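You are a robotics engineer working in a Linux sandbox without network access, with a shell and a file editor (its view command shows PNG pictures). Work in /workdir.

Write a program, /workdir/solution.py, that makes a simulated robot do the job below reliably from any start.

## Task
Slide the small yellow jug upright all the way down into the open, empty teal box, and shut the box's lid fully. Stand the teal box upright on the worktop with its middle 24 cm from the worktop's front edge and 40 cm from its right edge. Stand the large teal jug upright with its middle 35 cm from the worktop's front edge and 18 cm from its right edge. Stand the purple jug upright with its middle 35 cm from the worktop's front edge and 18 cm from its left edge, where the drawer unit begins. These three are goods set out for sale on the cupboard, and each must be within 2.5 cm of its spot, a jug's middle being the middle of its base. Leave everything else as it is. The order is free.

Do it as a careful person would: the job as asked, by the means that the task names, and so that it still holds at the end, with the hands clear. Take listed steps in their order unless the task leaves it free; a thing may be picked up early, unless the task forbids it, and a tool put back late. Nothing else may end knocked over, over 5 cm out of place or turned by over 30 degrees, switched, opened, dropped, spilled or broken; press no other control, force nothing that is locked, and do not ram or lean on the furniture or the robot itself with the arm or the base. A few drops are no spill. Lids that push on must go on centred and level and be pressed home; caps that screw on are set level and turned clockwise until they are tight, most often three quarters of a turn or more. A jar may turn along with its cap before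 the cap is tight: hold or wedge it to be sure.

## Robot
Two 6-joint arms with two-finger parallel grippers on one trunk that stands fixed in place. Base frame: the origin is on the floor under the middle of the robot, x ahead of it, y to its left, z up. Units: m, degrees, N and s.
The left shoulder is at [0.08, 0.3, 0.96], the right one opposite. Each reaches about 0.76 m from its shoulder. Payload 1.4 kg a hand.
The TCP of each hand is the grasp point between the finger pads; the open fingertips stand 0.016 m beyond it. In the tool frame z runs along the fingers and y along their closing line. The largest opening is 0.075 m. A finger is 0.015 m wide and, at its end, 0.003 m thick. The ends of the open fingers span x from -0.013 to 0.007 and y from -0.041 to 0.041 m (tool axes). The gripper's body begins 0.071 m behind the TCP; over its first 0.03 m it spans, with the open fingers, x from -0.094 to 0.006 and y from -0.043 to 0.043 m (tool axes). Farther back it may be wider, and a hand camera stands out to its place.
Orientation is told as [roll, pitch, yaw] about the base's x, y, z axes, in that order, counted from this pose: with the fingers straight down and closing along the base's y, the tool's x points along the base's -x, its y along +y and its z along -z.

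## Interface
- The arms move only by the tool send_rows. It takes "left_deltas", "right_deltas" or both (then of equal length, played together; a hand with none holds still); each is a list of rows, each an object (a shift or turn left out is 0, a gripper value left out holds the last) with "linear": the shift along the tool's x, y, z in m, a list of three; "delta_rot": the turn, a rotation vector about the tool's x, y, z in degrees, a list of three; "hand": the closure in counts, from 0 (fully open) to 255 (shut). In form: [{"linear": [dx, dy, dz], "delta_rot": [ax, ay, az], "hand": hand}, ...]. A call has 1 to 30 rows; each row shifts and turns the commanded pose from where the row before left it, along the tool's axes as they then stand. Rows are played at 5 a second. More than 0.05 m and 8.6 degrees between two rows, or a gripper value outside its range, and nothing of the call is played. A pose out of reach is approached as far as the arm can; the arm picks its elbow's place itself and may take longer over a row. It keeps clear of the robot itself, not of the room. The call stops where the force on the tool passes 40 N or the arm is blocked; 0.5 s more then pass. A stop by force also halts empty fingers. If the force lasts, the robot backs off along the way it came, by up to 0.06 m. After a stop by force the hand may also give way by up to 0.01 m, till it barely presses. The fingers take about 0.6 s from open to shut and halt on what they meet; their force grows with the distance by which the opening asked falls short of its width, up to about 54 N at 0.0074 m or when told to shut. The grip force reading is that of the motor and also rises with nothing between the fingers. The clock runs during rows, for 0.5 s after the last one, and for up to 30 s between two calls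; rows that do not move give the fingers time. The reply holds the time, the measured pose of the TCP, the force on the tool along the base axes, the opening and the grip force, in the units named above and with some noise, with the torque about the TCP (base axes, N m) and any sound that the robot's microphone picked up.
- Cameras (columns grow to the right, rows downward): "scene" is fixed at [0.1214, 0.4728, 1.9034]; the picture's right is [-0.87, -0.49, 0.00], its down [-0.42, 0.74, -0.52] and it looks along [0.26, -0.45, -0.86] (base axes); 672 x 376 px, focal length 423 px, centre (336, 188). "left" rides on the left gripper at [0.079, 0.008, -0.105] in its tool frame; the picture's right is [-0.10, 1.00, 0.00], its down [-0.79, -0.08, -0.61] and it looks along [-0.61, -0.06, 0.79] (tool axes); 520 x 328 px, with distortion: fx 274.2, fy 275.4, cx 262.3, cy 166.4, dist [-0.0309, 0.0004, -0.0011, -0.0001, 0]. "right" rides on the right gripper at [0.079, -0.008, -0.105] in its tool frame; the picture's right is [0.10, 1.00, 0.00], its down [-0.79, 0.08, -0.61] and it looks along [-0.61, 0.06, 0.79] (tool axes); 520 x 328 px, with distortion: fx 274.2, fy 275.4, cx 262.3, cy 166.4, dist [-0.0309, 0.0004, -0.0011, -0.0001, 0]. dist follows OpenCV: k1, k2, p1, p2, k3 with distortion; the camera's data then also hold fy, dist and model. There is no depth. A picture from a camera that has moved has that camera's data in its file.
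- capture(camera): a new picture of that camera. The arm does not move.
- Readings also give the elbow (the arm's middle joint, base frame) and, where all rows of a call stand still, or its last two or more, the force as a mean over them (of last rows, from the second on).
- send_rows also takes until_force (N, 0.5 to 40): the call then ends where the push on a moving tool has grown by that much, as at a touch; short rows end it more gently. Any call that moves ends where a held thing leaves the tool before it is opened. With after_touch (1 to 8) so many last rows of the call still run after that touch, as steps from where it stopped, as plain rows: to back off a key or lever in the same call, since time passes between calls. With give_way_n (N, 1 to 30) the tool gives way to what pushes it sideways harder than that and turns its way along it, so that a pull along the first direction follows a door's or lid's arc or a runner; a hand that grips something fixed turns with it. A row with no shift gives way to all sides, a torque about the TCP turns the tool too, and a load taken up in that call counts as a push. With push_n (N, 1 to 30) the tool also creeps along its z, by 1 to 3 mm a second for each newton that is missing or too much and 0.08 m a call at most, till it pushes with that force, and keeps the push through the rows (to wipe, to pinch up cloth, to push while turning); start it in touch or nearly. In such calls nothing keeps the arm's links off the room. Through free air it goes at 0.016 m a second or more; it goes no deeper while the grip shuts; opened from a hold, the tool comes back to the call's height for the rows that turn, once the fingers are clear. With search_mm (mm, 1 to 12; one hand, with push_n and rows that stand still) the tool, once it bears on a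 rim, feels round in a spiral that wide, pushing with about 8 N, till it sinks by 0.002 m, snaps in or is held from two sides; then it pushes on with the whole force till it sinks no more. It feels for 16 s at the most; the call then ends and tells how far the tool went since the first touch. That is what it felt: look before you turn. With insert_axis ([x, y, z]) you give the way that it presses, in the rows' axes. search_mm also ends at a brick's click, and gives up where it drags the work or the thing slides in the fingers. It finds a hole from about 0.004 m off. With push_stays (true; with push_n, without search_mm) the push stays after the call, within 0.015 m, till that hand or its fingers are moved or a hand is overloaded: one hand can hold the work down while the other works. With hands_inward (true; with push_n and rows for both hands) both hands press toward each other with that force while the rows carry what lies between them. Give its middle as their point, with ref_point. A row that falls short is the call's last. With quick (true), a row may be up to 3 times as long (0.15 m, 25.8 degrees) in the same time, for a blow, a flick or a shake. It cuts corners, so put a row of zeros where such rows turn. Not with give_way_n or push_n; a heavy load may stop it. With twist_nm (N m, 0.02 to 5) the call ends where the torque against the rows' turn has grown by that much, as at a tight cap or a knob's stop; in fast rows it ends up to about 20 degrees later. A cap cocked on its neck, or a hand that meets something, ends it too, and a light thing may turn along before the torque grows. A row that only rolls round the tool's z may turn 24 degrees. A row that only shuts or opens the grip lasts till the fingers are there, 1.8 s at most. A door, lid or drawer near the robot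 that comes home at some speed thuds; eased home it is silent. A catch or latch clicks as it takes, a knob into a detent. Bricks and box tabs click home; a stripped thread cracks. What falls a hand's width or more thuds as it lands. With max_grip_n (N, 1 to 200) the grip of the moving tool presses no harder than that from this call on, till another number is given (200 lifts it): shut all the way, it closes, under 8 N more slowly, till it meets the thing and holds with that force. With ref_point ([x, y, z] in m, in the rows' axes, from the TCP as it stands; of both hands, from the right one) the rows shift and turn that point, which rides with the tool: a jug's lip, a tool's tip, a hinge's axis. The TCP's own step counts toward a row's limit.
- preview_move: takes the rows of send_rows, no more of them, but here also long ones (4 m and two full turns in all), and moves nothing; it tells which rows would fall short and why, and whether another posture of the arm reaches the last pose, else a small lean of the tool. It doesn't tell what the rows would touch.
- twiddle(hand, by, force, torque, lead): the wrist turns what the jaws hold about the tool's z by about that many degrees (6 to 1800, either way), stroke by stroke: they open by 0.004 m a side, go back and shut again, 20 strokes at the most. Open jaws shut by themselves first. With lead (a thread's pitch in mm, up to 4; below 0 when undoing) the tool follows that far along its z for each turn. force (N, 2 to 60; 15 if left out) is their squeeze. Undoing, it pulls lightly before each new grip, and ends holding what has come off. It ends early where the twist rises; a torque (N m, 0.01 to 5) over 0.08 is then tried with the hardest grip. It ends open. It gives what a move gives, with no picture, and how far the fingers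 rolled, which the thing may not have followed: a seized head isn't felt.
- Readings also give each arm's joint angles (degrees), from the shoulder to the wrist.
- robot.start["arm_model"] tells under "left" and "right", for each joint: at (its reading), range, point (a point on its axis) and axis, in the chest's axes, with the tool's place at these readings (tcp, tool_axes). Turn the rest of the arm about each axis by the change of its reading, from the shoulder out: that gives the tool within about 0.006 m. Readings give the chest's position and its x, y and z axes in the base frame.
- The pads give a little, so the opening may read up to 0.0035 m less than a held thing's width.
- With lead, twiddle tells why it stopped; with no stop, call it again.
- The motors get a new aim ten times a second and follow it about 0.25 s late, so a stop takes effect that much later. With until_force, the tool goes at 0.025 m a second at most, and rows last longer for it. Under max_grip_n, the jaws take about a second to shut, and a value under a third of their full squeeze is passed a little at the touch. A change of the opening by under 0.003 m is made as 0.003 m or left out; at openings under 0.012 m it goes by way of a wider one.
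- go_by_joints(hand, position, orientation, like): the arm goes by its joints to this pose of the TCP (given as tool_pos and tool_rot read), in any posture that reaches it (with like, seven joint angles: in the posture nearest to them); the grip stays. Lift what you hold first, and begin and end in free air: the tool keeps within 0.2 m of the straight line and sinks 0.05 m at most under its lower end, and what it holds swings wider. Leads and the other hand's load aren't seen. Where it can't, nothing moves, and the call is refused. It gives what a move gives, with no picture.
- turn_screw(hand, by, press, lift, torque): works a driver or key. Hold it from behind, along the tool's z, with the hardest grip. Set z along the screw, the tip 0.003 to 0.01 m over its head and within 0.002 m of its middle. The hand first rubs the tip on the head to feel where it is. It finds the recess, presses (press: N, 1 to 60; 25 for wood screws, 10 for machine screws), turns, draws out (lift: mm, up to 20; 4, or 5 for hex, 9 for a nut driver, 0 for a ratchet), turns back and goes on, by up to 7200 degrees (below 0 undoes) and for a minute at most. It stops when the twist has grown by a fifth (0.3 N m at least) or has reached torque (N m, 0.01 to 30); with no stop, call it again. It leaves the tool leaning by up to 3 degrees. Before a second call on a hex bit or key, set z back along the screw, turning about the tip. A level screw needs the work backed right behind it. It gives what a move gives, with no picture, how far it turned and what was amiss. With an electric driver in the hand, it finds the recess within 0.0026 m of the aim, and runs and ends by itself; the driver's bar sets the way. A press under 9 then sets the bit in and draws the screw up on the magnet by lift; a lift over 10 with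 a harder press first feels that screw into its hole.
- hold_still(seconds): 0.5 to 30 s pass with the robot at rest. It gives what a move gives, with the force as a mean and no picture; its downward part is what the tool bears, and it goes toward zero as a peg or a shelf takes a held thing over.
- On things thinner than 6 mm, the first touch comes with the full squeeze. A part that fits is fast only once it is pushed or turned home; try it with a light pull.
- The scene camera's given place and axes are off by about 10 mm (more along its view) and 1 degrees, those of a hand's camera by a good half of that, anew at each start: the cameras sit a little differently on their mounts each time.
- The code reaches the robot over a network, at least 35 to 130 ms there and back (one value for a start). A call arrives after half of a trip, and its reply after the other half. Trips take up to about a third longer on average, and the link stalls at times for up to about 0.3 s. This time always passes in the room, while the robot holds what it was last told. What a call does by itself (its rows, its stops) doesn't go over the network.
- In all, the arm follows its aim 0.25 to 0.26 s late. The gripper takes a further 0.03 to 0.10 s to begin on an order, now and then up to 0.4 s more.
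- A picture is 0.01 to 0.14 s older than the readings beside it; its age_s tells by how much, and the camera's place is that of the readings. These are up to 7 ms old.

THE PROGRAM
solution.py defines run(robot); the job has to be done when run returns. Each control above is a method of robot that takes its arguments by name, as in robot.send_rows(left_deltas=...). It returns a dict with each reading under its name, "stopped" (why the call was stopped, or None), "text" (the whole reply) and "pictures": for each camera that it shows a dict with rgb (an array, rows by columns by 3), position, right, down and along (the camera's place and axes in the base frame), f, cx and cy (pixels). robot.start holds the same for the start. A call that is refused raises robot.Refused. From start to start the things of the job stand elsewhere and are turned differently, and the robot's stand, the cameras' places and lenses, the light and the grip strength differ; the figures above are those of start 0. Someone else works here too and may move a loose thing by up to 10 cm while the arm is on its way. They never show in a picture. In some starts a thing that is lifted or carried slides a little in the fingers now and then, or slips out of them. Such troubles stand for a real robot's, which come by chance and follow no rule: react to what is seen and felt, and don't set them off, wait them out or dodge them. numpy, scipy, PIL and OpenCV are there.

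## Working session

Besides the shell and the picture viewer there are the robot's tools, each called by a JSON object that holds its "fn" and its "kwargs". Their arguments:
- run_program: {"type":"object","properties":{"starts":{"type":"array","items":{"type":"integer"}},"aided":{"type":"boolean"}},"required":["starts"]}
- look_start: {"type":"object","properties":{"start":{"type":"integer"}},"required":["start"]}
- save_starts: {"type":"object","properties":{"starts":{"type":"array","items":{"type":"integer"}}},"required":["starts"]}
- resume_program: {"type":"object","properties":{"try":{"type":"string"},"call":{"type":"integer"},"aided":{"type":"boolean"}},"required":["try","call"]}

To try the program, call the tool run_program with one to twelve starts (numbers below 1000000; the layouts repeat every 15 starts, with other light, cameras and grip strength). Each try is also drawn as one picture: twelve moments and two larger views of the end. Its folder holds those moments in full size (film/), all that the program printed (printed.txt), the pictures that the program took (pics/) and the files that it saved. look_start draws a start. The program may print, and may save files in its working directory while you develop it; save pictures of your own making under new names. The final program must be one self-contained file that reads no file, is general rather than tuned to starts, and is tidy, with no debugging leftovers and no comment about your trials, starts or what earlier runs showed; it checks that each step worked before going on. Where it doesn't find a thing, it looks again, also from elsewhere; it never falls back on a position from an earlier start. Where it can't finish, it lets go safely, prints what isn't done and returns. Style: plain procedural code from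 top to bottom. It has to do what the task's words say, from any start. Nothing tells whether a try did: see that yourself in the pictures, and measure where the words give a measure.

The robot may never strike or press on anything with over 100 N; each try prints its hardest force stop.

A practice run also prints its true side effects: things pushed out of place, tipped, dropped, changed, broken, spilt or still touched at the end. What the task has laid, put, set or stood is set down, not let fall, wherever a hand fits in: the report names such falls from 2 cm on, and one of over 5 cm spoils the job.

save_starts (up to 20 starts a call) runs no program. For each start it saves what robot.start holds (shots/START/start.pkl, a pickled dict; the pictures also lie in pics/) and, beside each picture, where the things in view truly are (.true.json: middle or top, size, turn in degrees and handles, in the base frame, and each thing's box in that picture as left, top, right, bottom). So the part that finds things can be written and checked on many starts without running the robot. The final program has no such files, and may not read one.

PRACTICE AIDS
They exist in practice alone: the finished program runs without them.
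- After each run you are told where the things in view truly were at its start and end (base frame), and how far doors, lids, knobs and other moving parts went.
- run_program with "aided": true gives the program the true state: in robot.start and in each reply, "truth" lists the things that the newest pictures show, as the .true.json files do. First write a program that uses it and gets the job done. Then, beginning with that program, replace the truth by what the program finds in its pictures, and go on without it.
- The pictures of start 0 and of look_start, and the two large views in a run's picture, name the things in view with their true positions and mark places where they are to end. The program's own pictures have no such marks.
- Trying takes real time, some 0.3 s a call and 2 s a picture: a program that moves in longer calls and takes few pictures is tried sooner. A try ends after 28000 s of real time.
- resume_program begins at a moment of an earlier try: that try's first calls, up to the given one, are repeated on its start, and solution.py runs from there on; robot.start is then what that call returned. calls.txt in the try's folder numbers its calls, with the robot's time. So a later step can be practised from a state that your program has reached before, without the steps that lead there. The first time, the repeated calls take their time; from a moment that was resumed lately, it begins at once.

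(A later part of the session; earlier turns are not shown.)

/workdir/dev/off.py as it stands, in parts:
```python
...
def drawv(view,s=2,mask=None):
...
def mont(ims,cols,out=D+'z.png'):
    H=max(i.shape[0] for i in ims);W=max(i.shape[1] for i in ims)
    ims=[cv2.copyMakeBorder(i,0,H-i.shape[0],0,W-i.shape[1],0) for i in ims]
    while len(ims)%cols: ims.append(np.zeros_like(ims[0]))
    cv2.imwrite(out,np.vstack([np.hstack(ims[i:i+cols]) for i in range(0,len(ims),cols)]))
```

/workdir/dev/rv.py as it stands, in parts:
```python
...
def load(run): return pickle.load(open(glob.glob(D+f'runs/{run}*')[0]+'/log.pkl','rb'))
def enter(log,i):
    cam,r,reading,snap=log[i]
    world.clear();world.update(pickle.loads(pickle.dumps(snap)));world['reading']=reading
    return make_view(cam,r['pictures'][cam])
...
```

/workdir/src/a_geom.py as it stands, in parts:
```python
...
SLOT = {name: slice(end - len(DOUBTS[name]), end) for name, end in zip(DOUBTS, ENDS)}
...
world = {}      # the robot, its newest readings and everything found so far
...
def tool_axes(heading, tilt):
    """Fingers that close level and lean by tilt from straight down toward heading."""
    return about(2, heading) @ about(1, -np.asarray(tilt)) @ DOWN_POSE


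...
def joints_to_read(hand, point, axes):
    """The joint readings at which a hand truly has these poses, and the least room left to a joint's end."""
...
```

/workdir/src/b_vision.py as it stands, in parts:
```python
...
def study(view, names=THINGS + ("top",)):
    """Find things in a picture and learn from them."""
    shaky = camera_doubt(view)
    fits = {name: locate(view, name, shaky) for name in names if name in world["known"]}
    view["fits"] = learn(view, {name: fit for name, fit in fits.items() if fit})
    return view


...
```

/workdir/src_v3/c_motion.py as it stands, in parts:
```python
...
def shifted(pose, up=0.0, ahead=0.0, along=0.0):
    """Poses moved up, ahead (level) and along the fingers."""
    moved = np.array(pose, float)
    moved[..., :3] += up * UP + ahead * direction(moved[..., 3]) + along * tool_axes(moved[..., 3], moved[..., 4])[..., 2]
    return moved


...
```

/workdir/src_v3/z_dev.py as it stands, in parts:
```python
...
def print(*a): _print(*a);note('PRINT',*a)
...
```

```bash
cd /workdir; cat dev/rv.py dev/bx.py dev/ev.sh; cat src/b_vision.py
```

```text
# usage: rv.py RUN look... : redo study on logged pictures and draw them (red: model, green: edges used); -t puts things at their truth first
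from off import *
import sys
def load(run): return pickle.load(open(glob.glob(D+f'runs/{run}*')[0]+'/log.pkl','rb'))
def enter(log,i):
    cam,r,reading,snap=log[i]
    world.clear();world.update(pickle.loads(pickle.dumps(snap)));world['reading']=reading
    return make_view(cam,r['pictures'][cam])
def terr(n):
    t=world.get('truth',{}).get(n)
    if t is None: return ''
    p,h=place_of(n);return f"{n[:2]}:{((p-t[0])*1000).round(1)} {wrap(h-t[1]):.1f}"
if __name__=='__main__':
    log=load(sys.argv[1]);ims=[]
    for i in sys.argv[2:]:
        v=enter(log,int(i));study(v)
        print(i,v['camera'],{k:(len(f['points']),round(f['share'],2)) for k,f in v['fits'].items()},*[terr(n) for n in THINGS])
        ims.append(drawv(v,1.5))
    mont(ims,2)
import sys,glob,re
for a in sys.argv[1:]:
  for r in sorted(glob.glob(f'/workdir/runs/{a}*')):
    runs=[];cur=None
    for line in open(r+'/log.txt'):
        m=re.match(r'  #(\d+) t\d+ ([lr])(\d+) \(([^)]*)\) F(\S+) g([\d.]+)/(\d+)',line)
        if not m: continue
        p=[float(v) for v in m[4].split(',')];g=float(m[6])
        if 1<g<6 or (cur and g<1):
            if cur is None: cur=[];runs.append(cur)
            cur.append((m[2],int(m[3]),p,g))
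        else: cur=None
    if len(runs)<2: continue
    c=runs[1];k=max(range(len(c)),key=lambda i:c[i][1]);z0=c[0][2][2]
    print(r[-3:],c[0][0],f"t{c[0][2][4]:.0f} z{z0*1000-1060:.0f} lift{(c[k-1][2][2]-z0)*1000:.0f} carry{(c[k][2][2]-z0)*1000:.0f} end{(c[-1][2][2]-z0)*1000:.0f}",end=' | ')
#!/bin/bash
# short course of a run: grips, releases, truths at those, prints
awk '/^  #/{g=$6; sub(/\/.*/,"",g); sub(/g/,"",g); f=$6; sub(/.*\//,"",f); h=substr($3,1,1); held=(f>20); if(held!=was[h]||$0~/reach|thud|stopp|left the|slip/){s=$0; sub(/ S-?[0-9].*/,"",s); print s}; was[h]=held} /PRINT|Trace|Error/{print}' $1/log.txt | cut -c1-${2:-170}
# ---------------------------------------------------------------- pictures
def make_view(camera, picture):
    """A picture with its camera and with maps that tell how much each pixel looks like each material."""
    rgb = picture["rgb"].astype(np.float32)
    pixels = rgb[::4, ::4].reshape(-1, 3)
    level = pixels.mean(1)
    grey = pixels[(level >= np.percentile(level, 45)) & (np.ptp(pixels, axis=1) < 0.3 * level)]
    white = np.median(grey, axis=0) if len(grey) > 50 else np.full(3, np.percentile(level, 70), np.float32)
    image = cv2.GaussianBlur(rgb / white, (0, 0), 0.8)
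    red, green, blue = image.transpose(2, 0, 1)
    light = image.mean(2)
    a, b = red - (green + blue) / 2, (green - blue) * 0.866
    hue, strength = np.degrees(np.arctan2(b, a)), np.hypot(a, b) / (light + 0.12)

    def hue_near(centre, width):
        return ramp(np.abs(wrap(hue - centre)), width + 12, width)

    maps = {"yellow": hue_near(46, 14) * ramp(strength, 0.3, 0.6),
            "teal": hue_near(182, 18) * ramp(strength, 0.15, 0.4),
            "purple": hue_near(-42, 20) * ramp(strength, 0.12, 0.35),
            "card": hue_near(40, 16) * ramp(strength, 0.1, 0.2) * ramp(strength, 0.75, 0.55),
            "dark": ramp(light, 0.5, 0.3), "light": light}
    maps["black"] = maps["dark"] * (1 - np.maximum.reduce([maps[k] for k in ("yellow", "teal", "purple", "card")]))
    maps["top"] = 5 * light
    maps.update({name + " lid": np.maximum(maps[name], maps["dark"]) for name in JUGS})
    left, _, right = np.linalg.svd(np.array([picture["right"], picture["down"], picture["along"]]).T)
    place, axes = np.array(picture["position"], float), left @ right
    if camera != "scene":
        point, tool = read_pose(camera)
        place, axes = (place - point) @ tool, tool.T @ axes
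    return {"camera": camera, "image": image, "maps": maps, "play": np.zeros(6), "mount": (place, axes), "fits": {},
            "joints": {hand: joints_for(hand, *read_pose(hand)) for hand in SIDE},
            "gaps": {hand: finger_gap(hand) for hand in SIDE},
            "focus": np.array([picture["f"], picture.get("fy", picture["f"])]),
            "centre": np.array([picture["cx"], picture["cy"]]) - 0.5, "lens": picture.get("dist", np.zeros(5))}


def hand_in(view, hand, x=None):
    """True pose of a hand when a picture was taken."""
    play = view["play"] if x is None else x[SLOT["play"]]
    q = view["joints"][hand] + np.degrees(play) * (hand == view["camera"])
    return true_pose(hand, q, (world["x"] if x is None else x)[SLOT[hand]])


def eye_of(view, x=None):
    """True place and axes of a picture's camera."""
    error = (world["x"] if x is None else x)[SLOT[view["camera"]]]
    place, axes = view["mount"]
    if view["camera"] == "scene":
        return place + error[3:], turn(error[:3]) @ axes
    point, tool = hand_in(view, view["camera"], x)
    return point + tool @ (place + error[9:12]), tool @ turn(error[6:9]) @ axes


def project(view, eye, points):
    local = (points - eye[0]) @ eye[1]
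    u, v = (np.clip(local[..., i] / np.maximum(local[..., 2], 0.005), -2.5, 2.5) for i in (0, 1))
    k1, k2, p1, p2 = view["lens"][:4]
    r2 = u * u + v * v
    scale = 1 + k1 * r2 + k2 * r2 * r2
    return np.stack([u * scale + 2 * p1 * u * v + p2 * (r2 + 2 * u * u),
                     v * scale + p1 * (r2 + 2 * v * v) + 2 * p2 * u * v], -1) * view["focus"] + view["centre"]


def sample(image, pixels, outside=0.0):
    flat = pixels.astype(np.float32).reshape(-1, pixels.shape[-2], 2)
    parts = [cv2.remap(image, flat[i:i + 30000], None, cv2.INTER_LINEAR, borderValue=outside)
             for i in range(0, len(flat), 30000)]
    return np.concatenate(parts).reshape(pixels.shape[:-1] + image.shape[2:])


def open_sight(view, eye, name="top", behind_too=False):
    """1 where neither the robot nor a nearer thing hides the named thing, else 0."""
    shapes = [hull @ axes_of(other).T + place_of(other)[0] for other in others(name) for hull in hulls(other)]
    if name != "top" and not behind_too:
        away = np.linalg.norm(place_of(name)[0] + 0.09 * UP - eye[0]) * (name in world["known"])
        shapes = [points for points in shapes if np.linalg.norm((points.min(0) + points.max(0)) / 2 - eye[0]) < away]
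    for hand in SIDE:
        point, axes = hand_in(view, hand)
        shapes += [hull @ axes.T + point for hull in hand_hulls(view["gaps"][hand])]
        if hand != view["camera"]:
            corners = np.vstack([arm_at(hand, view["joints"][hand])[2], point + axes @ [-0.044, 0, -0.11]])
            ball = 0.045 * np.vstack([np.eye(3), -np.eye(3)])
            shapes += [np.vstack([a + ball, b + ball]) for a, b in zip(corners, corners[1:])]
            shapes.append(lattice([0, 0.095], [-0.015, 0.015], [-0.12, -0.09]) @ axes.T + point)
    clear = np.ones(view["image"].shape[:2], np.float32)
    for points in shapes:
        if ((points - eye[0]) @ eye[1][:, 2]).min() > 0.015:
            cv2.fillConvexPoly(clear, cv2.convexHull(np.round(project(view, eye, points)).astype(np.int32)), 0)
    clear[[0, -1]] = clear[:, [0, -1]] = 0
    return cv2.erode(clear, np.ones((3, 3), np.uint8))


# ---------------------------------------------------------------- finding a thing in a picture
def patches(name, eye):
    """Spots of a thing's coloured surfaces that face an eye given in its frame: (material, points, area of each)."""
    if name != "box":
        height = JUGS[name][1]
        around, z = lattice(np.arcsin(np.linspace(-0.85, 0.85, 7)),
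                            np.r_[np.linspace(0.09, 0.79, 11) * height, height - 0.005]).T
        points = direction(heading_of(eye) + np.degrees(around)) * jug_radius(name, z)[:, None] + z[:, None] * UP
        return [(name, points, 1.0)]
    across, along = np.linspace(-0.045, 0.045, 6), np.linspace(-0.065, 0.065, 7)
    lid = lid_axes(world["lid"])
    on_lid = lattice(along, across + 0.051, [0]) @ lid.T + HINGE
    faces = [("teal", on_lid, lid[:, 2], 3.5), ("card", on_lid, -lid[:, 2], 3.5),
             ("teal", np.vstack([lattice(along, [BOX_W], [0.012]),
                                 lattice([-0.062], [BOX_W], np.linspace(0.03, 0.18, 8))]), np.array([0, 1, 0]), 3)]
    if world["lid"] > 60:
        faces.append(("card", lattice(along, across, [BOX_H]), UP, 3.5))
    for end in (1, -1):
        points = lattice([end * BOX_L], across, np.linspace(0.008, 0.18, 11))
        printed = (np.abs(points[:, 1]) < 0.04) & (np.abs(points[:, 2] - 0.068) < 0.042)
        faces.append(("teal", points[~printed], np.array([end, 0, 0]), 3))
    seen = [(material, points, area * normal @ (eye - points[0]) / np.linalg.norm(eye - points[0]))
            for material, points, normal, area in faces]
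    return [face for face in seen if face[2] > 0.1]


def match_scores(view, eye, name, middles, heading, clear):
    """How well the picture's colours fit the thing at each of these places, from -1 to 1."""
    axes = about(2, heading)
    total, weight = np.zeros(len(middles)), 1e-6
    sights = heading_of(eye[0] - middles) // 12
    for sight in np.unique(sights):
        group = sights == sight
        faces = patches(name, (eye[0] - middles[group].mean(0)) @ axes)
        weight = sum(len(points) * area for _, points, area in faces) + 1e-6
        for material, points, area in faces:
            own = view["maps"][material]
            vote = (own - 0.7 * (1 - own) * (1 - view["maps"]["black"])) * clear
            pixels = project(view, eye, middles[group, None] + points @ axes.T)
            total[group] += area * sample(vote, pixels).sum(1) / weight
    return total


def outline(name, eye):
    """Edges of a thing as seen from an eye given in its frame: points, tangents (mm), outward ways, inner material."""
    edges = []

    def add(points, tangent, outward, material):
        edges.append((points, np.broadcast_to(tangent, points.shape), np.broadcast_to(outward, points.shape),
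                      np.full(len(points), material, "U10")))

    x_axis, y_axis, _ = np.eye(3)
    if name == "top":
        along, across = np.arange(0.03, WIDTH - 0.02, 0.02), np.arange(0.02, DEPTH - 0.02, 0.02)
        add(lattice([-0.007], along, [0]), 10 * y_axis, -x_axis, "top")
        add(lattice([DEPTH], along[::2], [0]), 20 * y_axis, x_axis, "top")
        add(lattice(across, [0.002], [0]), 10 * x_axis, -y_axis, "top")
        add(lattice(across, [WIDTH], [0]), 10 * x_axis, y_axis, "top")
    elif name == "box":
        away, dense = np.linalg.norm(eye), 1 + int(np.sum(np.hypot(eye[0], eye[1]) < np.array([0.25, 0.18])))
        along, across = np.linspace(-0.064, 0.064, 12), np.linspace(-0.044, 0.044, 10 * dense)
        heights = np.linspace(0.012, 0.182, 14 * dense)
        for end in (1, -1):
            if end * eye[0] > BOX_L + 0.12 * away:
                add(lattice([end * BOX_L], across, [0]), y_axis, -UP, "teal")
                if world["lid"] > 60:
                    add(lattice([end * BOX_L], across, [BOX_H - 0.0014]), y_axis, UP, "teal")
                add(lattice([end * BOX_L], [-BOX_W + 0.0015], heights), UP, -y_axis, "teal")
                if eye[1] < BOX_W + 0.05 * away or end > 0:
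                    add(lattice([end * BOX_L], [BOX_W - 0.001], heights), UP, y_axis, "teal")
        if -eye[0] > BOX_L + 0.3 * away:                        # the white panel printed on the near end
            add(lattice([-BOX_L], 0.6 * across[::2], [0.111]), y_axis, -UP, "teal")
            for side in (1, -1):
                add(lattice([-BOX_L], [side * 0.036], np.linspace(0.045, 0.1, 5)), UP, -side * y_axis, "teal")
        if eye[1] > BOX_W + 0.12 * away:                        # the left side, with its teal foot and band
            add(lattice(along, [BOX_W], [0]), x_axis, -UP, "teal")
            add(lattice([-0.048], [BOX_W], heights[3 * dense:]), UP, x_axis, "teal")
        if abs(eye[1]) > BOX_W + 0.2 * away and eye[0] < BOX_L:
            add(lattice([BOX_L], [np.sign(eye[1]) * BOX_W], np.linspace(0.05, 0.18, 6)), UP, x_axis, "any")
        if world["lid"] > 60 and eye[2] > BOX_H + 0.15 * away:
            add(lattice(along, [BOX_W - 0.002], [BOX_H]), x_axis, y_axis, "card")
            for end in (1, -1):
                add(lattice([end * (BOX_L - 0.002)], across, [BOX_H]), y_axis, end * x_axis, "card")
        lid = lid_axes(world["lid"])
        facing = lid[:, 2] @ (eye - HINGE) / np.linalg.norm(eye - HINGE)
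        if abs(facing) > 0.2:
            for end in (1, -1) if abs(eye[0]) < 0.4 * away else ():
                add(lattice([end * BOX_L], np.linspace(0.01, 0.09, 5), [0]) @ lid.T + HINGE, lid[:, 1], end * x_axis,
                    "teal" if facing > 0 else "card")
            if facing > 0 and eye[1] < -BOX_W:
                add(lattice(along, [0], [0]) + HINGE, x_axis, -lid[:, 1], "teal")
    else:
        radius, height, lid = JUGS[name]
        away, toward = np.hypot(eye[0], eye[1]), heading_of(eye)
        z = np.linspace(0.1, 0.81, 20) * height
        r, slope = jug_radius(name, z), (jug_radius(name, z + 0.003) - jug_radius(name, z - 0.003)) / 0.006
        cosine = (r + slope * (eye[2] - z)) / away
        z, r, slope, cosine = (values[np.abs(cosine) < 0.85] for values in (z, r, slope, cosine))
        for side in (1, -1):
            out = direction(toward + side * np.degrees(np.arccos(cosine)))
            add(out * r[:, None] + z[:, None] * UP, UP + out * slope[:, None], out, name)
            out = direction(toward + side * np.degrees(np.arccos(min(lid / away, 1))))
            add(out * (lid + 0.0003) + np.outer(height - np.array([0.009, 0.005, 0.001]), UP), UP, out, name + " lid")
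        near = direction(toward + np.linspace(-55, 55, 12))
        rim = -near if eye[2] > height + 0.003 else near
        for out, r, z, way, material in ((near, 0.97 * radius, 0, -1, "dark"),
                                         (near, 0.9 * lid, 0.834 * height, 1, name),
                                         (near, lid, height - 0.0127, -1, name + " lid"),
                                         (rim, lid - 0.0005, height + 0.0028, 1, name + " lid")):
            add(out * r + z * UP, np.cross(UP, out), way * UP, material)
    return [np.concatenate(column) for column in zip(*edges)] if edges else None


def find_edges(view, eye, edges, middle, axes, reach, clear):
    """For each point of an outline: the edge nearby in the picture, its normal, if it is found, if it is in sight."""
    points, tangents, outward, materials = edges
    points = points @ axes.T + middle
    pixels = project(view, eye, points)
    along = project(view, eye, points + 1e-3 * tangents @ axes.T) - pixels
    normals = along[:, ::-1] * [1, -1] / (np.linalg.norm(along, axis=1, keepdims=True) + 1e-9)
    normals *= np.sign(np.sum(normals * (project(view, eye, points + 1e-3 * outward @ axes.T) - pixels), 1))[:, None]
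    steps = np.arange(-reach - 3, reach + 3.1, 0.5)
    probes = pixels[:, None] + steps[:, None] * normals[:, None] + np.linspace(-1, 1, 7)[:, None, None, None] * along[:, None]
< truncated lines 254-307 >
....trace(slopes @ world["cover"][np.ix_(used, used)] @ slopes.T)) + 0.006


def locate(view, name, shaky):
    """Fit a thing in a picture: where it is thought to be, and, if it stands, wherever its colours show nearby."""
    eye, (middle, heading) = eye_of(view), place_of(name)
    clear = open_sight(view, eye, name)
    if name == "top":
        first = int(np.clip(2 * shaky * view["focus"][0], 4, 12))
        return fit_pose(view, eye, name, middle, axes_of(name), np.array([0.003] * 3 + [0.006, 0.006, 0.003]), clear,
                        (first, 4, 3))
    away = np.linalg.norm(middle + 0.1 * UP - eye[0])
    first = int(np.clip(0.014 * view["focus"][0] / away, 5, 24))
    lean = 0.1 if name in world["held"] else shaky
    doubt = np.array([lean, lean, 0.25 if name == "box" else 1e-4, 0.02, 0.02, shaky * away + 0.002 + 0.05 * lean])
    guesses = [(middle, axes_of(name) @ about(2, 0 if name == "box" else -heading))]
    if name in world["held"]:
        point, tool = hand_in(view, world["held"][name][0])
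        for swing in (turn(np.radians(degrees) * tool[:, 1]) for degrees in (-18, -9, 9, 18)):
            guesses.append((point + swing @ (middle - point), swing @ guesses[0][1]))
    else:
        span = np.arange(-0.13, 0.131, 0.01)
        middles = middle + lattice(span, span, np.linspace(-1.2, 1.2, 5) * shaky * away if shaky * away > 0.012 else [0])
        turns = np.array([0, -14, 14, -28, 28] if name == "box" else [0])
        scores = np.array([match_scores(view, eye, name, middles, (heading + t) * (name == "box"), clear)
                           - 0.2 * np.linalg.norm(middles - middle, axis=1) - 0.001 * abs(t) for t in turns])
        row, column = np.unravel_index(scores.argmax(), scores.shape)
        if scores[row, column] < 0.02:
            return None
        if scores[row, column] > 0.1:
            guesses.append((middles[column], about(2, (heading + turns[row]) * (name == "box"))))
    fits = [fit_pose(view, eye, name, *guess, doubt, clear, (first, int(0.6 * first) + 1, 4, 3, 3)) for guess in guesses]
    return max((fit for fit in fits if fit), key=lambda fit: len(fit["points"]) * fit["share"], default=None)


# ---------------------------------------------------------------- the estimate
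def loosened(cover, name, doubt):
    """The covariance with all that is known of one thing forgotten."""
    cover = cover.copy()
    cover[SLOT[name], :] = cover[:, SLOT[name]] = 0
    cover[SLOT[name], SLOT[name]] = np.diag(np.square(doubt))
    return cover


def set_place(name, middle, heading, doubt=0.01):
    """Note that a thing now stands about here."""
    world["x"][SLOT[name]] = middle[0], middle[1], TOP, 0, 0, np.radians(heading)
    world["cover"] = loosened(world["cover"], name, np.minimum(DOUBTS[name], [doubt] * 5 + [10 * doubt]))
    world["known"].add(name)


def linearised(misses, names, x):
    miss = misses(x)
    slopes = np.zeros((len(miss), len(x)))
    for i in np.concatenate([np.arange(len(x))[SLOT[name]] for name in names]):
        slopes[:, i] = (misses(x + 1e-5 * np.eye(len(x))[i]) - miss) / 1e-5
    return miss - slopes @ x, slopes


def explained(model, x0, cover):
    """The estimate that best explains a linearised measurement, its covariance, and how badly it does."""
    miss, slopes = model
    known = np.linalg.inv(cover)
    normal = slopes.T @ slopes + known
    x = x0 - np.linalg.solve(normal, slopes.T @ (miss + slopes @ x0))
    return x, np.linalg.inv(normal), np.sum((miss + slopes @ x) ** 2) + (x - x0) @ known @ (x - x0)


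def learn(view, fits):
    """Improve the estimate by the things fitted in a picture. Returns those that agree with the rest."""
    def edge_misses(x, eye, name):
        fit, state = fits[name], x[SLOT[name]]
        axes = turn([*state[3:5], 0]) if name in JUGS else axes_of(name, x)
        pixels = project(view, eye, fit["points"] @ axes.T + state[:3])
        return np.sum((pixels - fit["found"]) * fit["normals"], 1) / fit["noise"]

    def misses(x):
        eye = eye_of(view, x)
        return np.concatenate([edge_misses(x, eye, name) for name in fits])

    x0, cover = world["x"].copy(), loosened(world["cover"], "play", PLAY)
    x0[SLOT["play"]] = 0
    for name in THINGS:
        cover[SLOT[name], SLOT[name]] += np.diag([0.0004, 0.0004, 0, 0, 0, 0.004]) ** 2
    while fits:
        names, loose, x = [view["camera"], "play", *fits], cover, x0
        movable = [name for name in fits if name != "top" and name not in world["held"]]
        for name in movable:
            loose = loosened(loose, name, ANYWHERE)
        for _ in range(3):
            model = linearised(misses, names, x)
            x = explained(model, x0, loose)[0]
        errors = {name: np.sqrt(np.mean(edge_misses(x, eye_of(view, x), name) ** 2)) for name in fits}
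        worst = max(errors, key=errors.get)
        if errors[worst] > 1.0 or (x - x0) @ np.linalg.solve(loose, x - x0) > 60:
            del fits[worst]
            continue
        x, spread, cost = explained(model, x0, cover)
        gains = {name: cost - explained(model, x0, loosened(cover, name, ANYWHERE))[2] for name in movable}
        moved = max(gains, key=gains.get, default=None)
        if moved and gains[moved] > 25:
            if fits[moved]["strong"]:
                cover = loosened(cover, moved, ANYWHERE)
            else:
                del fits[moved]
            continue
        world["x"], world["cover"], _ = explained(linearised(misses, names, x), x0, cover)
        view["play"] = world["x"][SLOT["play"]].copy()
        break
    return fits


def take(camera):
    return make_view(camera, world["robot"].capture(camera=camera)["pictures"][camera])


def study(view, names=THINGS + ("top",)):
    """Find things in a picture and learn from them."""
    shaky = camera_doubt(view)
    fits = {name: locate(view, name, shaky) for name in names if name in world["known"]}
    view["fits"] = learn(view, {name: fit for name, fit in fits.items() if fit})
    return view


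def spot_things(views):
    """First places of the things not yet known, by their colours in all these pictures together."""
    xs, ys = np.arange(0.28, 1.0, 0.0125), np.arange(-0.7, 0.55, 0.0125)
    middles = lattice(xs, ys, [TOP])
    for name in THINGS:
        if name in world["known"] or (name == "yellow" and world["packed"]):
            continue
        total = 0
        for view in views:
            eye = eye_of(view)
            clear = open_sight(view, eye, name)
            if name == "box" and "teal" in world["known"]:
                clear = np.minimum(clear, open_sight(view, eye))
            score = match_scores(view, eye, name, middles, 0, clear).reshape(len(xs), len(ys))
            size = 3 if view["camera"] == "scene" else 7
            total = total + cv2.dilate(score, np.ones((size, size), np.uint8)) + 0.2 * score
        for other in world["known"] - {"top"}:
            total[np.linalg.norm(middles - place_of(other)[0], axis=1).reshape(total.shape) < 0.08] = 0
        if total.max() > 0.45:
            set_place(name, middles[total.argmax()], 0 if name == "box" else 180, 0.04)


def learn_fingers(hand, views):
    """The open fingers are what stays dark in all pictures of a hand; their tips tell how its camera sits."""
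    light = np.max([view["maps"]["light"] for view in views], axis=0)
    view, tips, found = views[-1], np.array([[0.0055, -0.0395, 0.016], [0.0055, 0.0395, 0.016]]), []
    labels = cv2.connectedComponents(cv2.morphologyEx((light < 0.58).astype(np.uint8), cv2.MORPH_OPEN, np.ones((3, 3))))[1]
    fingers = np.isin(labels, [k for k in np.unique(labels[-1]) if k and np.sum(labels == k) > 4000])

    def tip_pixels(x):
        point, axes = hand_in(view, hand, x)
        return project(view, eye_of(view, x), point + tips @ axes.T)

    for u, v in np.round(tip_pixels(world["x"])).astype(int):
        rows, columns = np.nonzero(fingers[v - 45:v + 45, u - 45:u + 45])
        if len(rows) == 0 or rows.min() == 0:
            return False
        found.append([columns[rows <= rows.min() + 2].mean() + u - 45, rows.min() - 0.5 + v - 45])
    x = world["x"]
    for _ in range(3):
        x, cover, cost = explained(linearised(lambda x: (tip_pixels(x) - found).ravel() / 0.7, [hand], x),
                                   world["x"], world["cover"])
    if cost < 30:
        world["x"], world["cover"] = x, cover
    return cost < 30


def find_handle(name, views, trust=0.4):
    """Turn the estimate of a jug's handle to where the pictures show it; trust is the weight of the old one."""
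    headings = np.arange(-180, 180, 3.0)
    middle, line = place_of(name)[0], handle_line(name)[1:]
    points = middle + line @ np.swapaxes(about(2, headings), 1, 2)
    total = np.zeros(len(headings))
    for view in views:
        eye = eye_of(view)
        clear = open_sight(view, eye, name)
        body = np.zeros_like(clear)
        hull = project(view, eye, hulls(name)[0] + middle)
        cv2.fillConvexPoly(body, cv2.convexHull(np.round(hull).astype(np.int32)), 1)
        pixels = project(view, eye, points)
        beside = 0.011 * np.cross(UP, (middle - eye[0]) / np.linalg.norm((middle - eye[0])[:2]))
        light = view["maps"]["light"]
        flanks = np.minimum(*(sample(light, project(view, eye, points + side * beside)) for side in (1, -1)))
        darker = ramp(1 - sample(light, pixels) / (flanks + 1e-3), 0.05, 0.35)
        coloured = sample(view["maps"][name], pixels)
        in_front = np.sum((points - middle)[..., :2] * (eye[0] - points)[..., :2], -1) > 0
        vote = np.where(sample(body, pixels) > 0.5, in_front * (1.5 * darker - 0.5),
                        np.maximum(coloured, darker) * 1.6 - 1 + sample(view["maps"]["black"], pixels) * (1 - darker))
        total += np.mean(vote * sample(clear, pixels), 1) * (0.6 if view["camera"] == "scene" else 1)
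    total = total + 0.5 * (np.roll(total, 1) + np.roll(total, -1))
    total -= trust * ramp(np.abs(wrap(headings - place_of(name)[1])), 0, 30)
    world["x"][SLOT[name]][5] = np.radians(headings[total.argmax()])


def find_lid(views):
    """Turn the estimate of the box's lid to the angle that the pictures show; tells whether they show it."""
    angles = np.r_[0, 6:171:3]
    total, middle, axes = np.zeros(len(angles)), place_of("box")[0], axes_of("box")
    corners = np.array([[-1, -1, 0], [1, -1, 0], [1, 1, 0], [-1, 1, 0]])
    for view in views:
        eye = eye_of(view)
        clear = open_sight(view, eye, "box", behind_too=True)
        weight = clear * (np.linalg.norm(middle + HINGE - eye[0]) / view["focus"][0]) ** 2 / (2 * BOX_L * LID)

        def area(points):
            pixels = np.round(8 * project(view, eye, points @ axes.T + middle)).astype(np.int32)
            return cv2.fillConvexPoly(np.zeros(clear.shape, np.uint8), pixels, 1, shift=3) > 0

        mouth = area(corners * [BOX_L, BOX_W, 0] + BOX_H * UP)
        votes = {material: (view["maps"][material] - 0.5) * weight for material in ("teal", "card")}
        for k, lid in enumerate(lid_axes(angles)):
            cover = area((corners * [BOX_L, LID / 2, 0] + [0, LID / 2, 0]) @ lid.T + HINGE)
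            outer = lid[:, 2] @ ((eye[0] - middle) @ axes - HINGE) > 0
            total[k] += votes["teal" if outer else "card"][cover].sum() - votes["teal"][mouth & ~cover].sum()
    shown, best = total.max() - np.median(total) > 0.1, angles[total.argmax()]
    if shown and abs(best - world["lid"]) > (4 if best < 60 else 15):
        world["lid"] = best
    return shown


def shows_slit(view):
    """Tells whether a dark slit shows between the box's near wall and the free end of its lid."""
    points = lattice([-BOX_L], np.linspace(0.022, 0.042, 8), BOX_H + np.arange(-0.012, 0.012, 0.0004))
    pixels = project(view, eye_of(view), place_of("box")[0] + points @ axes_of("box").T)
    green = sample(view["image"], pixels)[:, 1].reshape(8, -1).mean(0)
    return 0.0004 * np.sum(np.clip(1 - green[12:] / (np.median(green[:12]) + 1e-6), 0, 1)) > 0.0012


def shows_jug_in_box(view):
    """Tells whether the yellow jug's lid stands out in the box, as a disc more ochre than the card behind it."""
    _, height, lid = JUGS["yellow"]
    centres = lattice(np.arange(-0.03, 0.041, 0.003), [-0.006, 0, 0.006], [height + 0.004])

    def ochre(radius):
        arcs = centres[:, None] + radius * direction(np.linspace(-60, 60, 13))
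        colours = sample(view["image"], project(view, eye_of(view), place_of("box")[0] + arcs @ axes_of("box").T))
        return (colours[..., 0] - colours[..., 2]) / (colours.mean(-1) + 0.12)

    return np.median(ochre(lid - 0.007) - ochre(lid + 0.007), axis=1).max() > 0.11


def spot_worktop(views):
    """First place of the worktop: round the things, where its bright top gives way to something darker."""
    xs, ys = np.arange(0.15, 1.15, 0.002), np.arange(-0.8, 0.7, 0.002)
    points = lattice(xs, ys, [TOP]).reshape(len(xs), len(ys), 3)
    places = np.array([place_of(name)[0] for name in world["known"] - {"top"}])
    maps = []
    for view in views:
        eye = eye_of(view)
        pixels = project(view, eye, points)
        usable = open_sight(view, eye) * (1 - np.maximum.reduce([view["maps"][name] for name in JUGS]))
        maps.append((np.log(sample(view["maps"]["light"], pixels) + 0.15),
                     (sample(usable, pixels) > 0.9) & ((points - eye[0]) @ eye[1][:, 2] > 0.03)))

    def near_edge(axis, values, size, band):
        """Where, along an axis, the brightness rises and then, one size on, falls."""
        total, count = 0, 0
        for light, usable in maps:
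            light, usable = (m[:, band] if axis == 0 else m[band].T for m in (light, usable))
            both = np.roll(usable, 3, 0) & np.roll(usable, -3, 0)
            rise = sum(np.roll(light, -k, 0) - np.roll(light, k, 0) for k in (1, 2, 3)) / 3
            total, count = total + np.sum(np.clip(rise, -0.3, 0.3) * both, 1), count + both.sum(1)
        rise = cv2.GaussianBlur((total / (count + 30))[None], (0, 0), 1.5)[0]
        possible = (values < places[:, axis].min() - 0.02) & (values + size > places[:, axis].max() + 0.02)
        return values[np.argmax(np.where(possible, rise - np.interp(values + size, values, rise), -9))]

    front = near_edge(0, xs, DEPTH + 0.007, (ys > places[:, 1].min()) & (ys < places[:, 1].max())) + 0.007
    right = near_edge(1, ys, WIDTH - 0.002, (xs > front + 0.02) & (xs < front + DEPTH - 0.02)) - 0.002
    set_place("top", (front, right), 0, 0.012)


def begin(robot):
    start = robot.start
    chest = np.array(start["chest position"])
    world.update(robot=robot, reading=start, x=np.zeros(ENDS[-1]), known=set(), held={}, failed=[], packed=False,
                 lid=LID_OPEN, cover=np.diag(np.concatenate(list(DOUBTS.values())) ** 2),
                 shoulder={hand: chest + start["arm_model"][hand]["point"][0] * np.array([1, 1, 0]) for hand in SIDE})
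    world["command"] = {hand: read_pose(hand) for hand in SIDE}
```

```bash
cd /workdir/dev; export OMP_NUM_THREADS=1; cat > rv2.py <<'E'
# usage: rv2.py RUN:look ...
from rv import *
ims=[]
for a in sys.argv[1:]:
    r,i=a.split(':');log=load(r);v=enter(log,int(i));study(v)
    print(a,v['camera'],{k:(len(f['points']),round(f['share'],2)) for k,f in v['fits'].items()})
    ims.append(drawv(v,1.0))
mont(ims,3)
E
python rv2.py 025_start242:18 025_start258:18 025_start258:24 025_start252:18 025_start262:18 025_start262:38; sed -n 254,307p ../src/b_vision.py >/dev/null; grep -n "^def fit_pose" -A48 ../src/b_vision.py; grep -n "LOOK 1[5-9]\|LOOK 2[0-3]" ../runs/025_start252/log.txt | cut -c1-150
```

```text
025_start242:18 left {}
025_start258:18 left {}
025_start258:24 left {}
025_start252:18 left {}
025_start262:18 left {'box': (37, np.float64(1.0))}
025_start262:38 right {'purple': (51, np.float64(0.61)), 'box': (26, np.float64(1.0)), 'top': (10, np.float64(1.0))}
235:def fit_pose(view, eye, name, middle, axes, doubt, clear, reaches):
236-    """Fit a thing's pose to its edges. doubt: how far each turn and shift may stray. None if it doesn't fit."""
237-    change = np.zeros(6)
238-    for reach in reaches:
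239-        now = middle + change[3:], turn(change[:3]) @ axes
240-        edges = outline(name, (eye[0] - now[0]) @ now[1])
241-        if edges is None:
242-            return None
243-        found, normals, valid, in_sight = find_edges(view, eye, edges, *now, reach, clear)
244-
245-        def misses(c):
246-            return np.sum((project(view, eye, edges[0] @ (turn(c[:3]) @ axes).T + middle + c[3:]) - found) * normals, 1)
247-
248-        for _ in range(3):
249-            miss = misses(change)
250-            slopes = np.stack([misses(change + d) - miss for d in 1e-5 * np.eye(6)], 1) / 1e-5
251-            weights = valid / ((reach / 4) ** 2 + miss ** 2)
252-            normal = slopes.T @ (slopes * weights[:, None]) + np.diag(doubt ** -2.0)
253-            change = change - np.linalg.solve(normal, slopes.T @ (weights * miss) + change / doubt ** 2)
254-    pixel = np.linalg.norm(middle + 0.1 * UP - eye[0]) / view["focus"][0]
255-    good = valid & (np.abs(misses(change)) < max(1.2, 0.0012 / pixel))
256-    if good.sum() < (10 if name == "top" else max(22, 0.42 * in_sight.sum())):
257-        return None
258-    share, column = good.sum() / max(in_sight.sum(), 1), project(view, eye, middle + change[3:] + 0.1 * UP)[0]
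259-    return {"points": edges[0][good], "found": found[good], "normals": normals[good], "share": share,
260-            "noise": 4.0 if name == "top" else max(1.2, 0.002 / pixel),
261-            "strong": good.sum() >= 40 and share >= 0.6 and 0.08 < column / clear.shape[1] < 0.92}
262-
263-
264-def camera_doubt(view):
265-    """How uncertain the direction of a picture's camera still is, in radians."""
266-    x = world["x"].copy()
267-    x[SLOT["play"]] = 0
268-    axes, used = eye_of(view, x)[1], np.arange(len(x))[SLOT[view["camera"]]]
269-    slopes = np.stack([turn_vector(eye_of(view, x + 1e-4 * np.eye(len(x))[i])[1] @ axes.T) for i in used], 1) / 1e-4
270-    return np.sqrt(np.trace(slopes @ world["cover"][np.ix_(used, used)] @ slopes.T)) + 0.006
271-
272-
273-def locate(view, name, shaky):
274-    """Fit a thing in a picture: where it is thought to be, and, if it stands, wherever its colours show nearby."""
275-    eye, (middle, heading) = eye_of(view), place_of(name)
276-    clear = open_sight(view, eye, name)
277-    if name == "top":
278-        first = int(np.clip(2 * shaky * view["focus"][0], 4, 12))
279-        return fit_pose(view, eye, name, middle, axes_of(name), np.array([0.003] * 3 + [0.006, 0.006, 0.003]), clear,
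280-                        (first, 4, 3))
281-    away = np.linalg.norm(middle + 0.1 * UP - eye[0])
282-    first = int(np.clip(0.014 * view["focus"][0] / away, 5, 24))
283-    lean = 0.1 if name in world["held"] else shaky
69:LOOK 15 r te25/86 pu74/79 ye66/82 bo50/86 to62/100 | ye(0.448,-0.380,0.870,13,t0)
70:LOOK 16 s te79/84 pu78/83 ye66/72 bo91/90 to95/97 |
72:LOOK 17 l te78/94 pu27/100 bo53/84 to21/100 |
75:LOOK 18 l  |
76:LOOK 19 s te80/85 ye64/70 bo91/90 to89/95 | bo(0.613,-0.116,0.870,4,t0)
80:LOOK 20 s te79/84 pu79/84 ye66/72 bo89/88 to95/96 |
81:LOOK 21 l te29/88 pu84/89 bo64/90 to58/98 |
82:LOOK 22 r te24/83 pu72/77 ye65/81 bo78/94 to59/102 |
84:LOOK 23 r te57/88 pu22/105 bo34/97 to24/100 |
```

View /workdir/z.png

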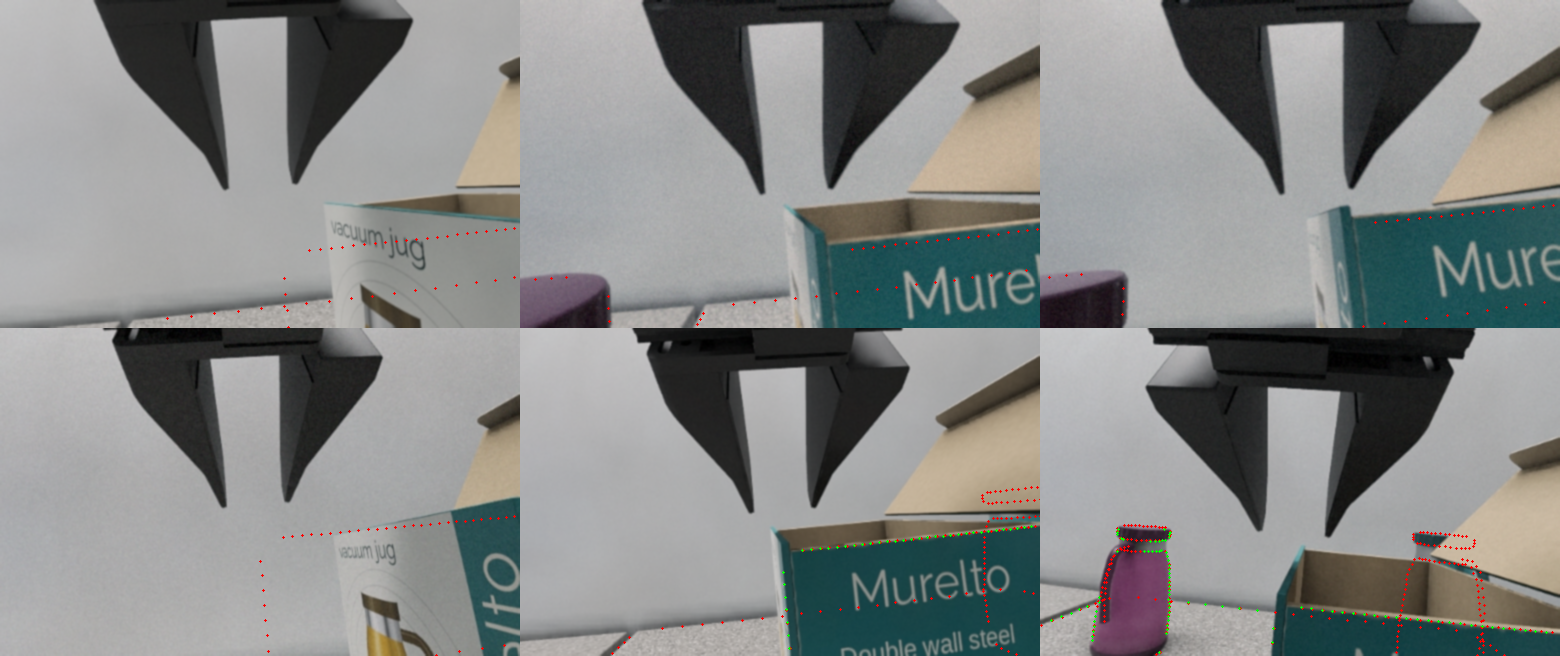

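```bash
cd /workdir; grep -n "bo(" runs/025_start252/log.txt | cut -c1-220 | head -5
```

```text
16:LOOK 8 s te68/74 pu78/83 ye72/77 bo93/92 | te(0.521,-0.481,0.870,-180,t0) pu(0.571,0.202,0.870,-180,t0) ye(0.582,-0.291,0.870,-180,t0) bo(0.637,-0.035,0.870,1,t0)
17:LOOK 8 l te25/89 pu83/88 ye86/91 bo59/97 | te(0.522,-0.494,0.870,-180,t0) pu(0.567,0.191,0.870,-180,t0) ye(0.582,-0.303,0.870,-180,t0) bo(0.636,-0.047,0.870,1,t0)
20:LOOK 8 r pu49/86 ye65/86 bo91/96 | bo(0.632,-0.045,0.870,1,t0)
33:LOOK 10 r te58/71 ye81/86 | bo(0.628,-0.047,0.870,1,t0)
76:LOOK 19 s te80/85 ye64/70 bo91/90 to89/95 | bo(0.613,-0.116,0.870,4,t0)
```

```bash
cd /workdir; python dev/bx.py 025; echo; python dev/bx.py 019_start209 020_start220 020_start221 024_start242; echo; for r in 025_start209 025_start242 025_start220; do echo == $r; awk '/g2\.|g1\.|g0\.|g3\./' runs/$r/log.txt | grep "^  #" | awk -F'[#t ]+' '$2>140' | head -14 | cut -c1-130; done; grep -n "bo(" runs/025_start242/log.txt | cut -c1-200 | sed -n 1,6p;  grep -n "bo(" runs/024_start242/log.txt | cut -c1-200 | sed -n 1,6p
```

```text
209 r t65 z-12 lift2 carry20 end20 | 220 l t58 z-8 lift1 carry1 end0 | 242 r t58 z-14 lift3 carry26 end26 | 252 r t58 z-13 lift3 carry4 end2 | 253 r t65 z-12 lift3 carry3 end1 | 254 r t65 z-13 lift3 carry4 end3 | 257 l t65 z-15 lift6 carry5 end1 | 258 r t58 z-15 lift4 carry9 end2 | 261 r t65 z-15 lift3 carry5 end3 | 262 r t58 z-12 lift3 carry5 end3 | 
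209 r t65 z-12 lift5 carry45 end45 | 220 l t58 z-9 lift6 carry16 end15 | 221 r t58 z-9 lift3 carry13 end9 | 242 l t65 z-8 lift5 carry36 end36 | 
== 025_start209
  #152 t204 r3 (0.489,-0.073,1.048,-3.7,65.0) F-1,-1,-0 g2.4/59  S0.5,0.9,-0.9,0.4,0.5,0.2
  #153 t205 r1 (0.488,-0.071,1.049,-3.9,64.4) F-4,-5,-5 g2.4/59  S0.4,0.3,-1.0,0.2,0.5,-0.4
  #154 t206 r1 (0.488,-0.072,1.049,-3.8,64.3) F-2,-3,-5 g2.4/59  S0.3,-0.2,-1.1,-0.2,0.5,-0.9
  #155 t206 r1 (0.488,-0.072,1.050,-3.7,64.3) F-2,-1,-5 g2.4/59  S0.3,-0.7,-1.2,-0.6,0.6,-1.2
  #156 t207 r1 (0.488,-0.072,1.050,-3.4,64.2) F0,0,-6 g2.4/59  S0.3,-1.1,-1.1,-1.2,1.0,-1.2
  #157 t211 r14 (0.630,-0.006,1.068,6.0,66.0) F-15,-9,-8 g2.0/59  S-0.1,0.3,-1.3,-1.5,-0.1,-0.9
  #158 t212 r6 (0.629,-0.006,1.067,6.1,68.2) F4,4,8 g2.0/59  S-0.1,1.4,0.6,0.5,-0.2,0.2
  #159 t213 r1 (0.628,-0.006,1.068,6.0,68.4) F11,7,6 g2.0/58  S-0.1,0.2,-0.3,0.3,-0.1,-0.0
  #182 t241 r3 (0.619,-0.006,1.044,6.6,64.7) F1,1,1 g2.4/59  S0.1,1.0,-1.0,0.6,-0.1,0.1
  #183 t242 r4 (0.620,-0.005,1.046,6.5,63.8) F-11,-8,-8 g2.4/60  S0.2,0.0,-0.5,-0.2,0.1,-0.3
  #184 t243 r1 (0.619,-0.005,1.046,6.6,64.0) F1,0,-2 g2.4/59  S0.3,-0.6,-0.6,-0.5,0.3,-0.6
  #185 t244 r1 (0.619,-0.004,1.047,6.6,64.1) F4,2,-0 g2.4/58  S0.3,-1.1,-1.0,-0.6,0.4,-1.0
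  #186 t244 r1 (0.618,-0.004,1.047,6.7,64.2) F5,3,-2 g2.4/60  S0.3,-1.4,-1.6,-0.5,0.5,-1.2
  #187 t246 r4 (0.625,-0.007,1.049,7.4,62.3) F-15,-9,-10 g2.4/59  S0.0,-1.0,-1.6,-3.7,1.2,-1.5
== 025_start242
  #161 t219 r3 (0.440,-0.079,1.046,2.7,57.9) F0,0,2 g2.5/51  S-0.3,0.5,-0.0,-0.2,-0.2,-0.1
  #162 t221 r4 (0.439,-0.078,1.047,2.5,57.6) F-3,-3,-4 g2.5/50  S-0.1,0.4,-1.5,1.0,0.1,-0.3
  #163 t222 r1 (0.439,-0.077,1.049,2.5,56.5) F-3,-3,-6 g2.5/51  S-0.0,-0.4,-0.9,-0.4,0.5,-0.9
  #164 t222 r1 (0.439,-0.077,1.049,2.5,56.7) F1,1,-3 g2.5/52  S0.1,-1.3,-0.4,-1.6,0.8,-1.3
  #165 t223 r1 (0.436,-0.077,1.049,2.8,57.1) F3,3,-1 g2.5/52  S-0.1,-1.4,-1.0,-1.8,1.1,-1.5
  #166 t226 r14 (0.580,-0.009,1.072,7.3,60.1) F-12,-7,-9 g1.9/51  S-0.5,0.8,-2.2,-0.8,-0.4,-0.9
  #167 t227 r1 (0.579,-0.007,1.072,7.4,60.1) F-6,-5,-5 g1.9/51  S-0.2,0.2,-1.2,-1.2,-0.3,-0.3
  #168 t229 r7 (0.579,-0.007,1.070,7.4,63.0) F2,2,7 g1.9/51  S-0.1,1.9,0.2,1.1,-0.2,0.2
  #169 t230 r1 (0.578,-0.007,1.072,7.4,63.3) F6,6,5 g1.9/51  S-0.0,0.4,-0.5,0.5,-0.1,-0.0
  #191 t256 r3 (0.566,-0.009,1.044,7.4,57.8) F3,3,1 g2.5/51  S-0.3,0.2,-0.7,0.3,-0.0,0.1
  #192 t258 r4 (0.563,-0.010,1.046,7.3,56.6) F-10,-8,-8 g2.5/51  S-0.2,-0.1,-1.3,-0.3,0.4,-0.6
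  #193 t259 r1 (0.562,-0.010,1.047,7.2,56.5) F-6,-5,-7 g2.5/51  S-0.2,-0.3,-1.7,-1.3,0.7,-1.2
  #194 t259 r1 (0.562,-0.010,1.047,7.6,56.5) F-10,-9,-10 g2.5/50  S-0.2,-0.7,-1.9,-2.3,1.0,-1.3
  #195 t260 r1 (0.563,-0.010,1.048,7.5,56.5) F-6,-4,-7 g2.5/51  S-0.1,-1.1,-1.8,-3.6,1.4,-1.4
== 025_start220
  #156 t219 l3 (0.428,-0.076,1.052,-0.1,58.3) F-1,3,-1 g2.4/56  S-0.0,-1.2,1.0,-1.0,-0.3,0.1
  #157 t220 l1 (0.426,-0.076,1.053,-0.3,58.0) F0,0,-0 g2.4/56  S-0.0,-0.8,0.2,-0.5,-0.3,0.2
  #158 t224 l16 (0.568,0.041,1.053,4.2,57.2) F-6,2,-4 g2.4/56  S0.5,0.6,-2.2,-0.2,-0.9,0.4
  #159 t225 l4 (0.578,0.045,1.053,4.2,57.0) F-10,5,-6 g2.4/56  S0.4,0.8,-2.4,-0.4,-1.1,0.4
  #160 t226 l4 (0.578,0.043,1.052,4.0,57.4) F5,-4,6 g2.4/56  S0.2,-0.1,1.3,-0.8,0.0,-0.0
  #161 t227 l1 (0.577,0.042,1.052,4.0,57.3) F-4,4,-4 g2.4/56  S0.1,-0.2,0.4,-0.4,0.1,0.1
  #171 t246 r3 (0.414,-0.038,1.057,7.6,41.5) F-0,-1,-0 g0.0/0  S-0.0,0.1,-0.0,0.1,-0.1,-0.1
  #172 t249 r11 (0.541,-0.146,1.089,19.5,69.0) F1,2,2 g0.0/0  S-0.4,-0.4,0.3,-0.7,-0.5,-0.2
  #173 t250 r1 (0.542,-0.149,1.092,19.3,69.9) F3,1,2 g0.0/0  S-0.5,-0.6,-0.0,-0.3,-0.7,-0.3
  #176 t255 r20 (0.568,0.012,1.089,19.7,71.3) F-3,-3,-2 g0.0/0  S0.0,0.5,-0.1,0.0,-0.3,0.5
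  #177 t260 r22 (0.578,0.022,1.070,19.6,79.3) F-0,-1,6 g0.0/0  thud S0.3,2.3,1.6,5.8,0.1,0.4
  #178 t263 r9 (0.566,0.015,1.120,19.1,70.6) F-5,-4,-4 g0.0/0  S-0.1,0.6,-0.7,0.6,-0.6,0.5
16:LOOK 8 s te61/65 pu62/74 ye66/80 | te(0.517,-0.414,0.870,-180,t0) pu(0.548,0.290,0.870,-180,t0) ye(0.575,-0.187,0.870,-180,t0) bo(0.643,0.100,0.870,0,t0)
17:LOOK 8 l ye69/79 bo50/88 | te(0.519,-0.409,0.870,-180,t0) pu(0.550,0.298,0.870,-180,t0) ye(0.577,-0.181,0.870,-180,t0) bo(0.603,0.096,0.870,-0,t0)
18:LOOK 8 r te62/85 ye80/85 bo71/96 | te(0.502,-0.403,0.870,-180,t0) pu(0.526,0.301,0.870,-180,t0) ye(0.557,-0.176,0.870,-180,t0) bo(0.604,0.089,0.870,-0,t0)
19:LOOK 8 l te46/74 pu60/82 ye53/88 bo76/86 | te(0.492,-0.402,0.870,-180,t0) pu(0.512,0.302,0.870,-180,t0) ye(0.547,-0.174,0.870,-180,t0) bo(0.591,0.092,0.870,-0,t0)
77:LOOK 21 l te27/75 pu67/81 bo53/73 to40/100 | bo(0.549,0.034,0.870,8,t0)
99:LOOK 25 l pu69/78 bo67/84 to33/103 | bo(0.452,-0.125,0.870,3,t0)
16:LOOK 8 s te61/65 pu73/78 ye65/82 | te(0.517,-0.412,0.870,-180,t0) pu(0.547,0.293,0.870,-180,t0) ye(0.575,-0.185,0.870,-180,t0) bo(0.643,0.087,0.870,0,t0)
17:LOOK 8 l bo49/86 | bo(0.612,0.096,0.870,-0,t0)
18:LOOK 8 r te62/85 ye82/87 bo75/95 | te(0.503,-0.403,0.870,-180,t0) pu(0.529,0.301,0.870,-180,t0) ye(0.560,-0.176,0.870,-180,t0) bo(0.609,0.088,0.870,-1,t0)
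19:LOOK 8 l te45/69 pu58/79 ye53/88 bo75/85 | te(0.490,-0.400,0.870,-180,t0) pu(0.508,0.302,0.870,-180,t0) ye(0.544,-0.173,0.870,-180,t0) bo(0.588,0.093,0.870,-0,t0)
89:LOOK 19 l pu66/78 bo66/84 to32/100 | bo(0.447,-0.123,0.870,-0,t0)
160:LOOK 35 s te74/79 pu59/80 to96/98 | bo(0.586,-0.086,0.870,5,t0)
```

```bash
cd /workdir/dev; export OMP_NUM_THREADS=1; cat > t1.py <<'E'
from rv import *
for run,i,hand,p in (('025_start262',39,'right',(0.590,0.003,1.052,4.9,56.3)),('025_start253',39,'right',(0.637,0.003,1.052,6.5,65.2)),('025_start254',39,'right',(0.639,0.002,1.050,5.7,65.0)),('025_start209',39,'right',(0.642,-0.002,1.046,7.5,63.3)),('025_start261',39,'right',(0.643,0.0,1.05,6,65))):
    log=load(run);enter(log,i);p=np.array(p)
    out=[]
    for q in (p,shifted(p,up=0.035,along=-0.015),shifted(p,up=0.035,along=-0.03),shifted(p,up=0.03,along=-0.035)):
        out.append(joints_to_read(hand,q[:3],tool_axes(*q[3:]))[0][2].round(1))
    print(run,out, 'err',np.degrees(world['x'][SLOT[hand]][:6]).round(1))
E
python t1.py
```

```text
025_start262 [np.float64(17.7), np.float64(-12.5), np.float64(-8.1), np.float64(-2.7)] err [ 0.   0.7 -0.1  0.3 -0.8  3.1]
025_start253 [np.float64(23.2), np.float64(1.0), np.float64(18.0), np.float64(23.9)] err [-0.1  0.3  0.1  0.5 -1.3 -2.4]
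025_start254 [np.float64(21.5), np.float64(-1.8), np.float64(16.0), np.float64(22.4)] err [ 0.2  0.2 -0.   0.3 -0.1  0.1]
025_start209 [np.float64(17.1), np.float64(-6.6), np.float64(7.7), np.float64(17.6)] err [ 0.2  0.3 -0.3  0.6 -0.   0.5]
025_start261 [np.float64(4.6), np.float64(-12.1), np.float64(-3.1), np.float64(10.7)] err [-0.1  0.7 -0.8 -1.4  0.2 -2.9]
```

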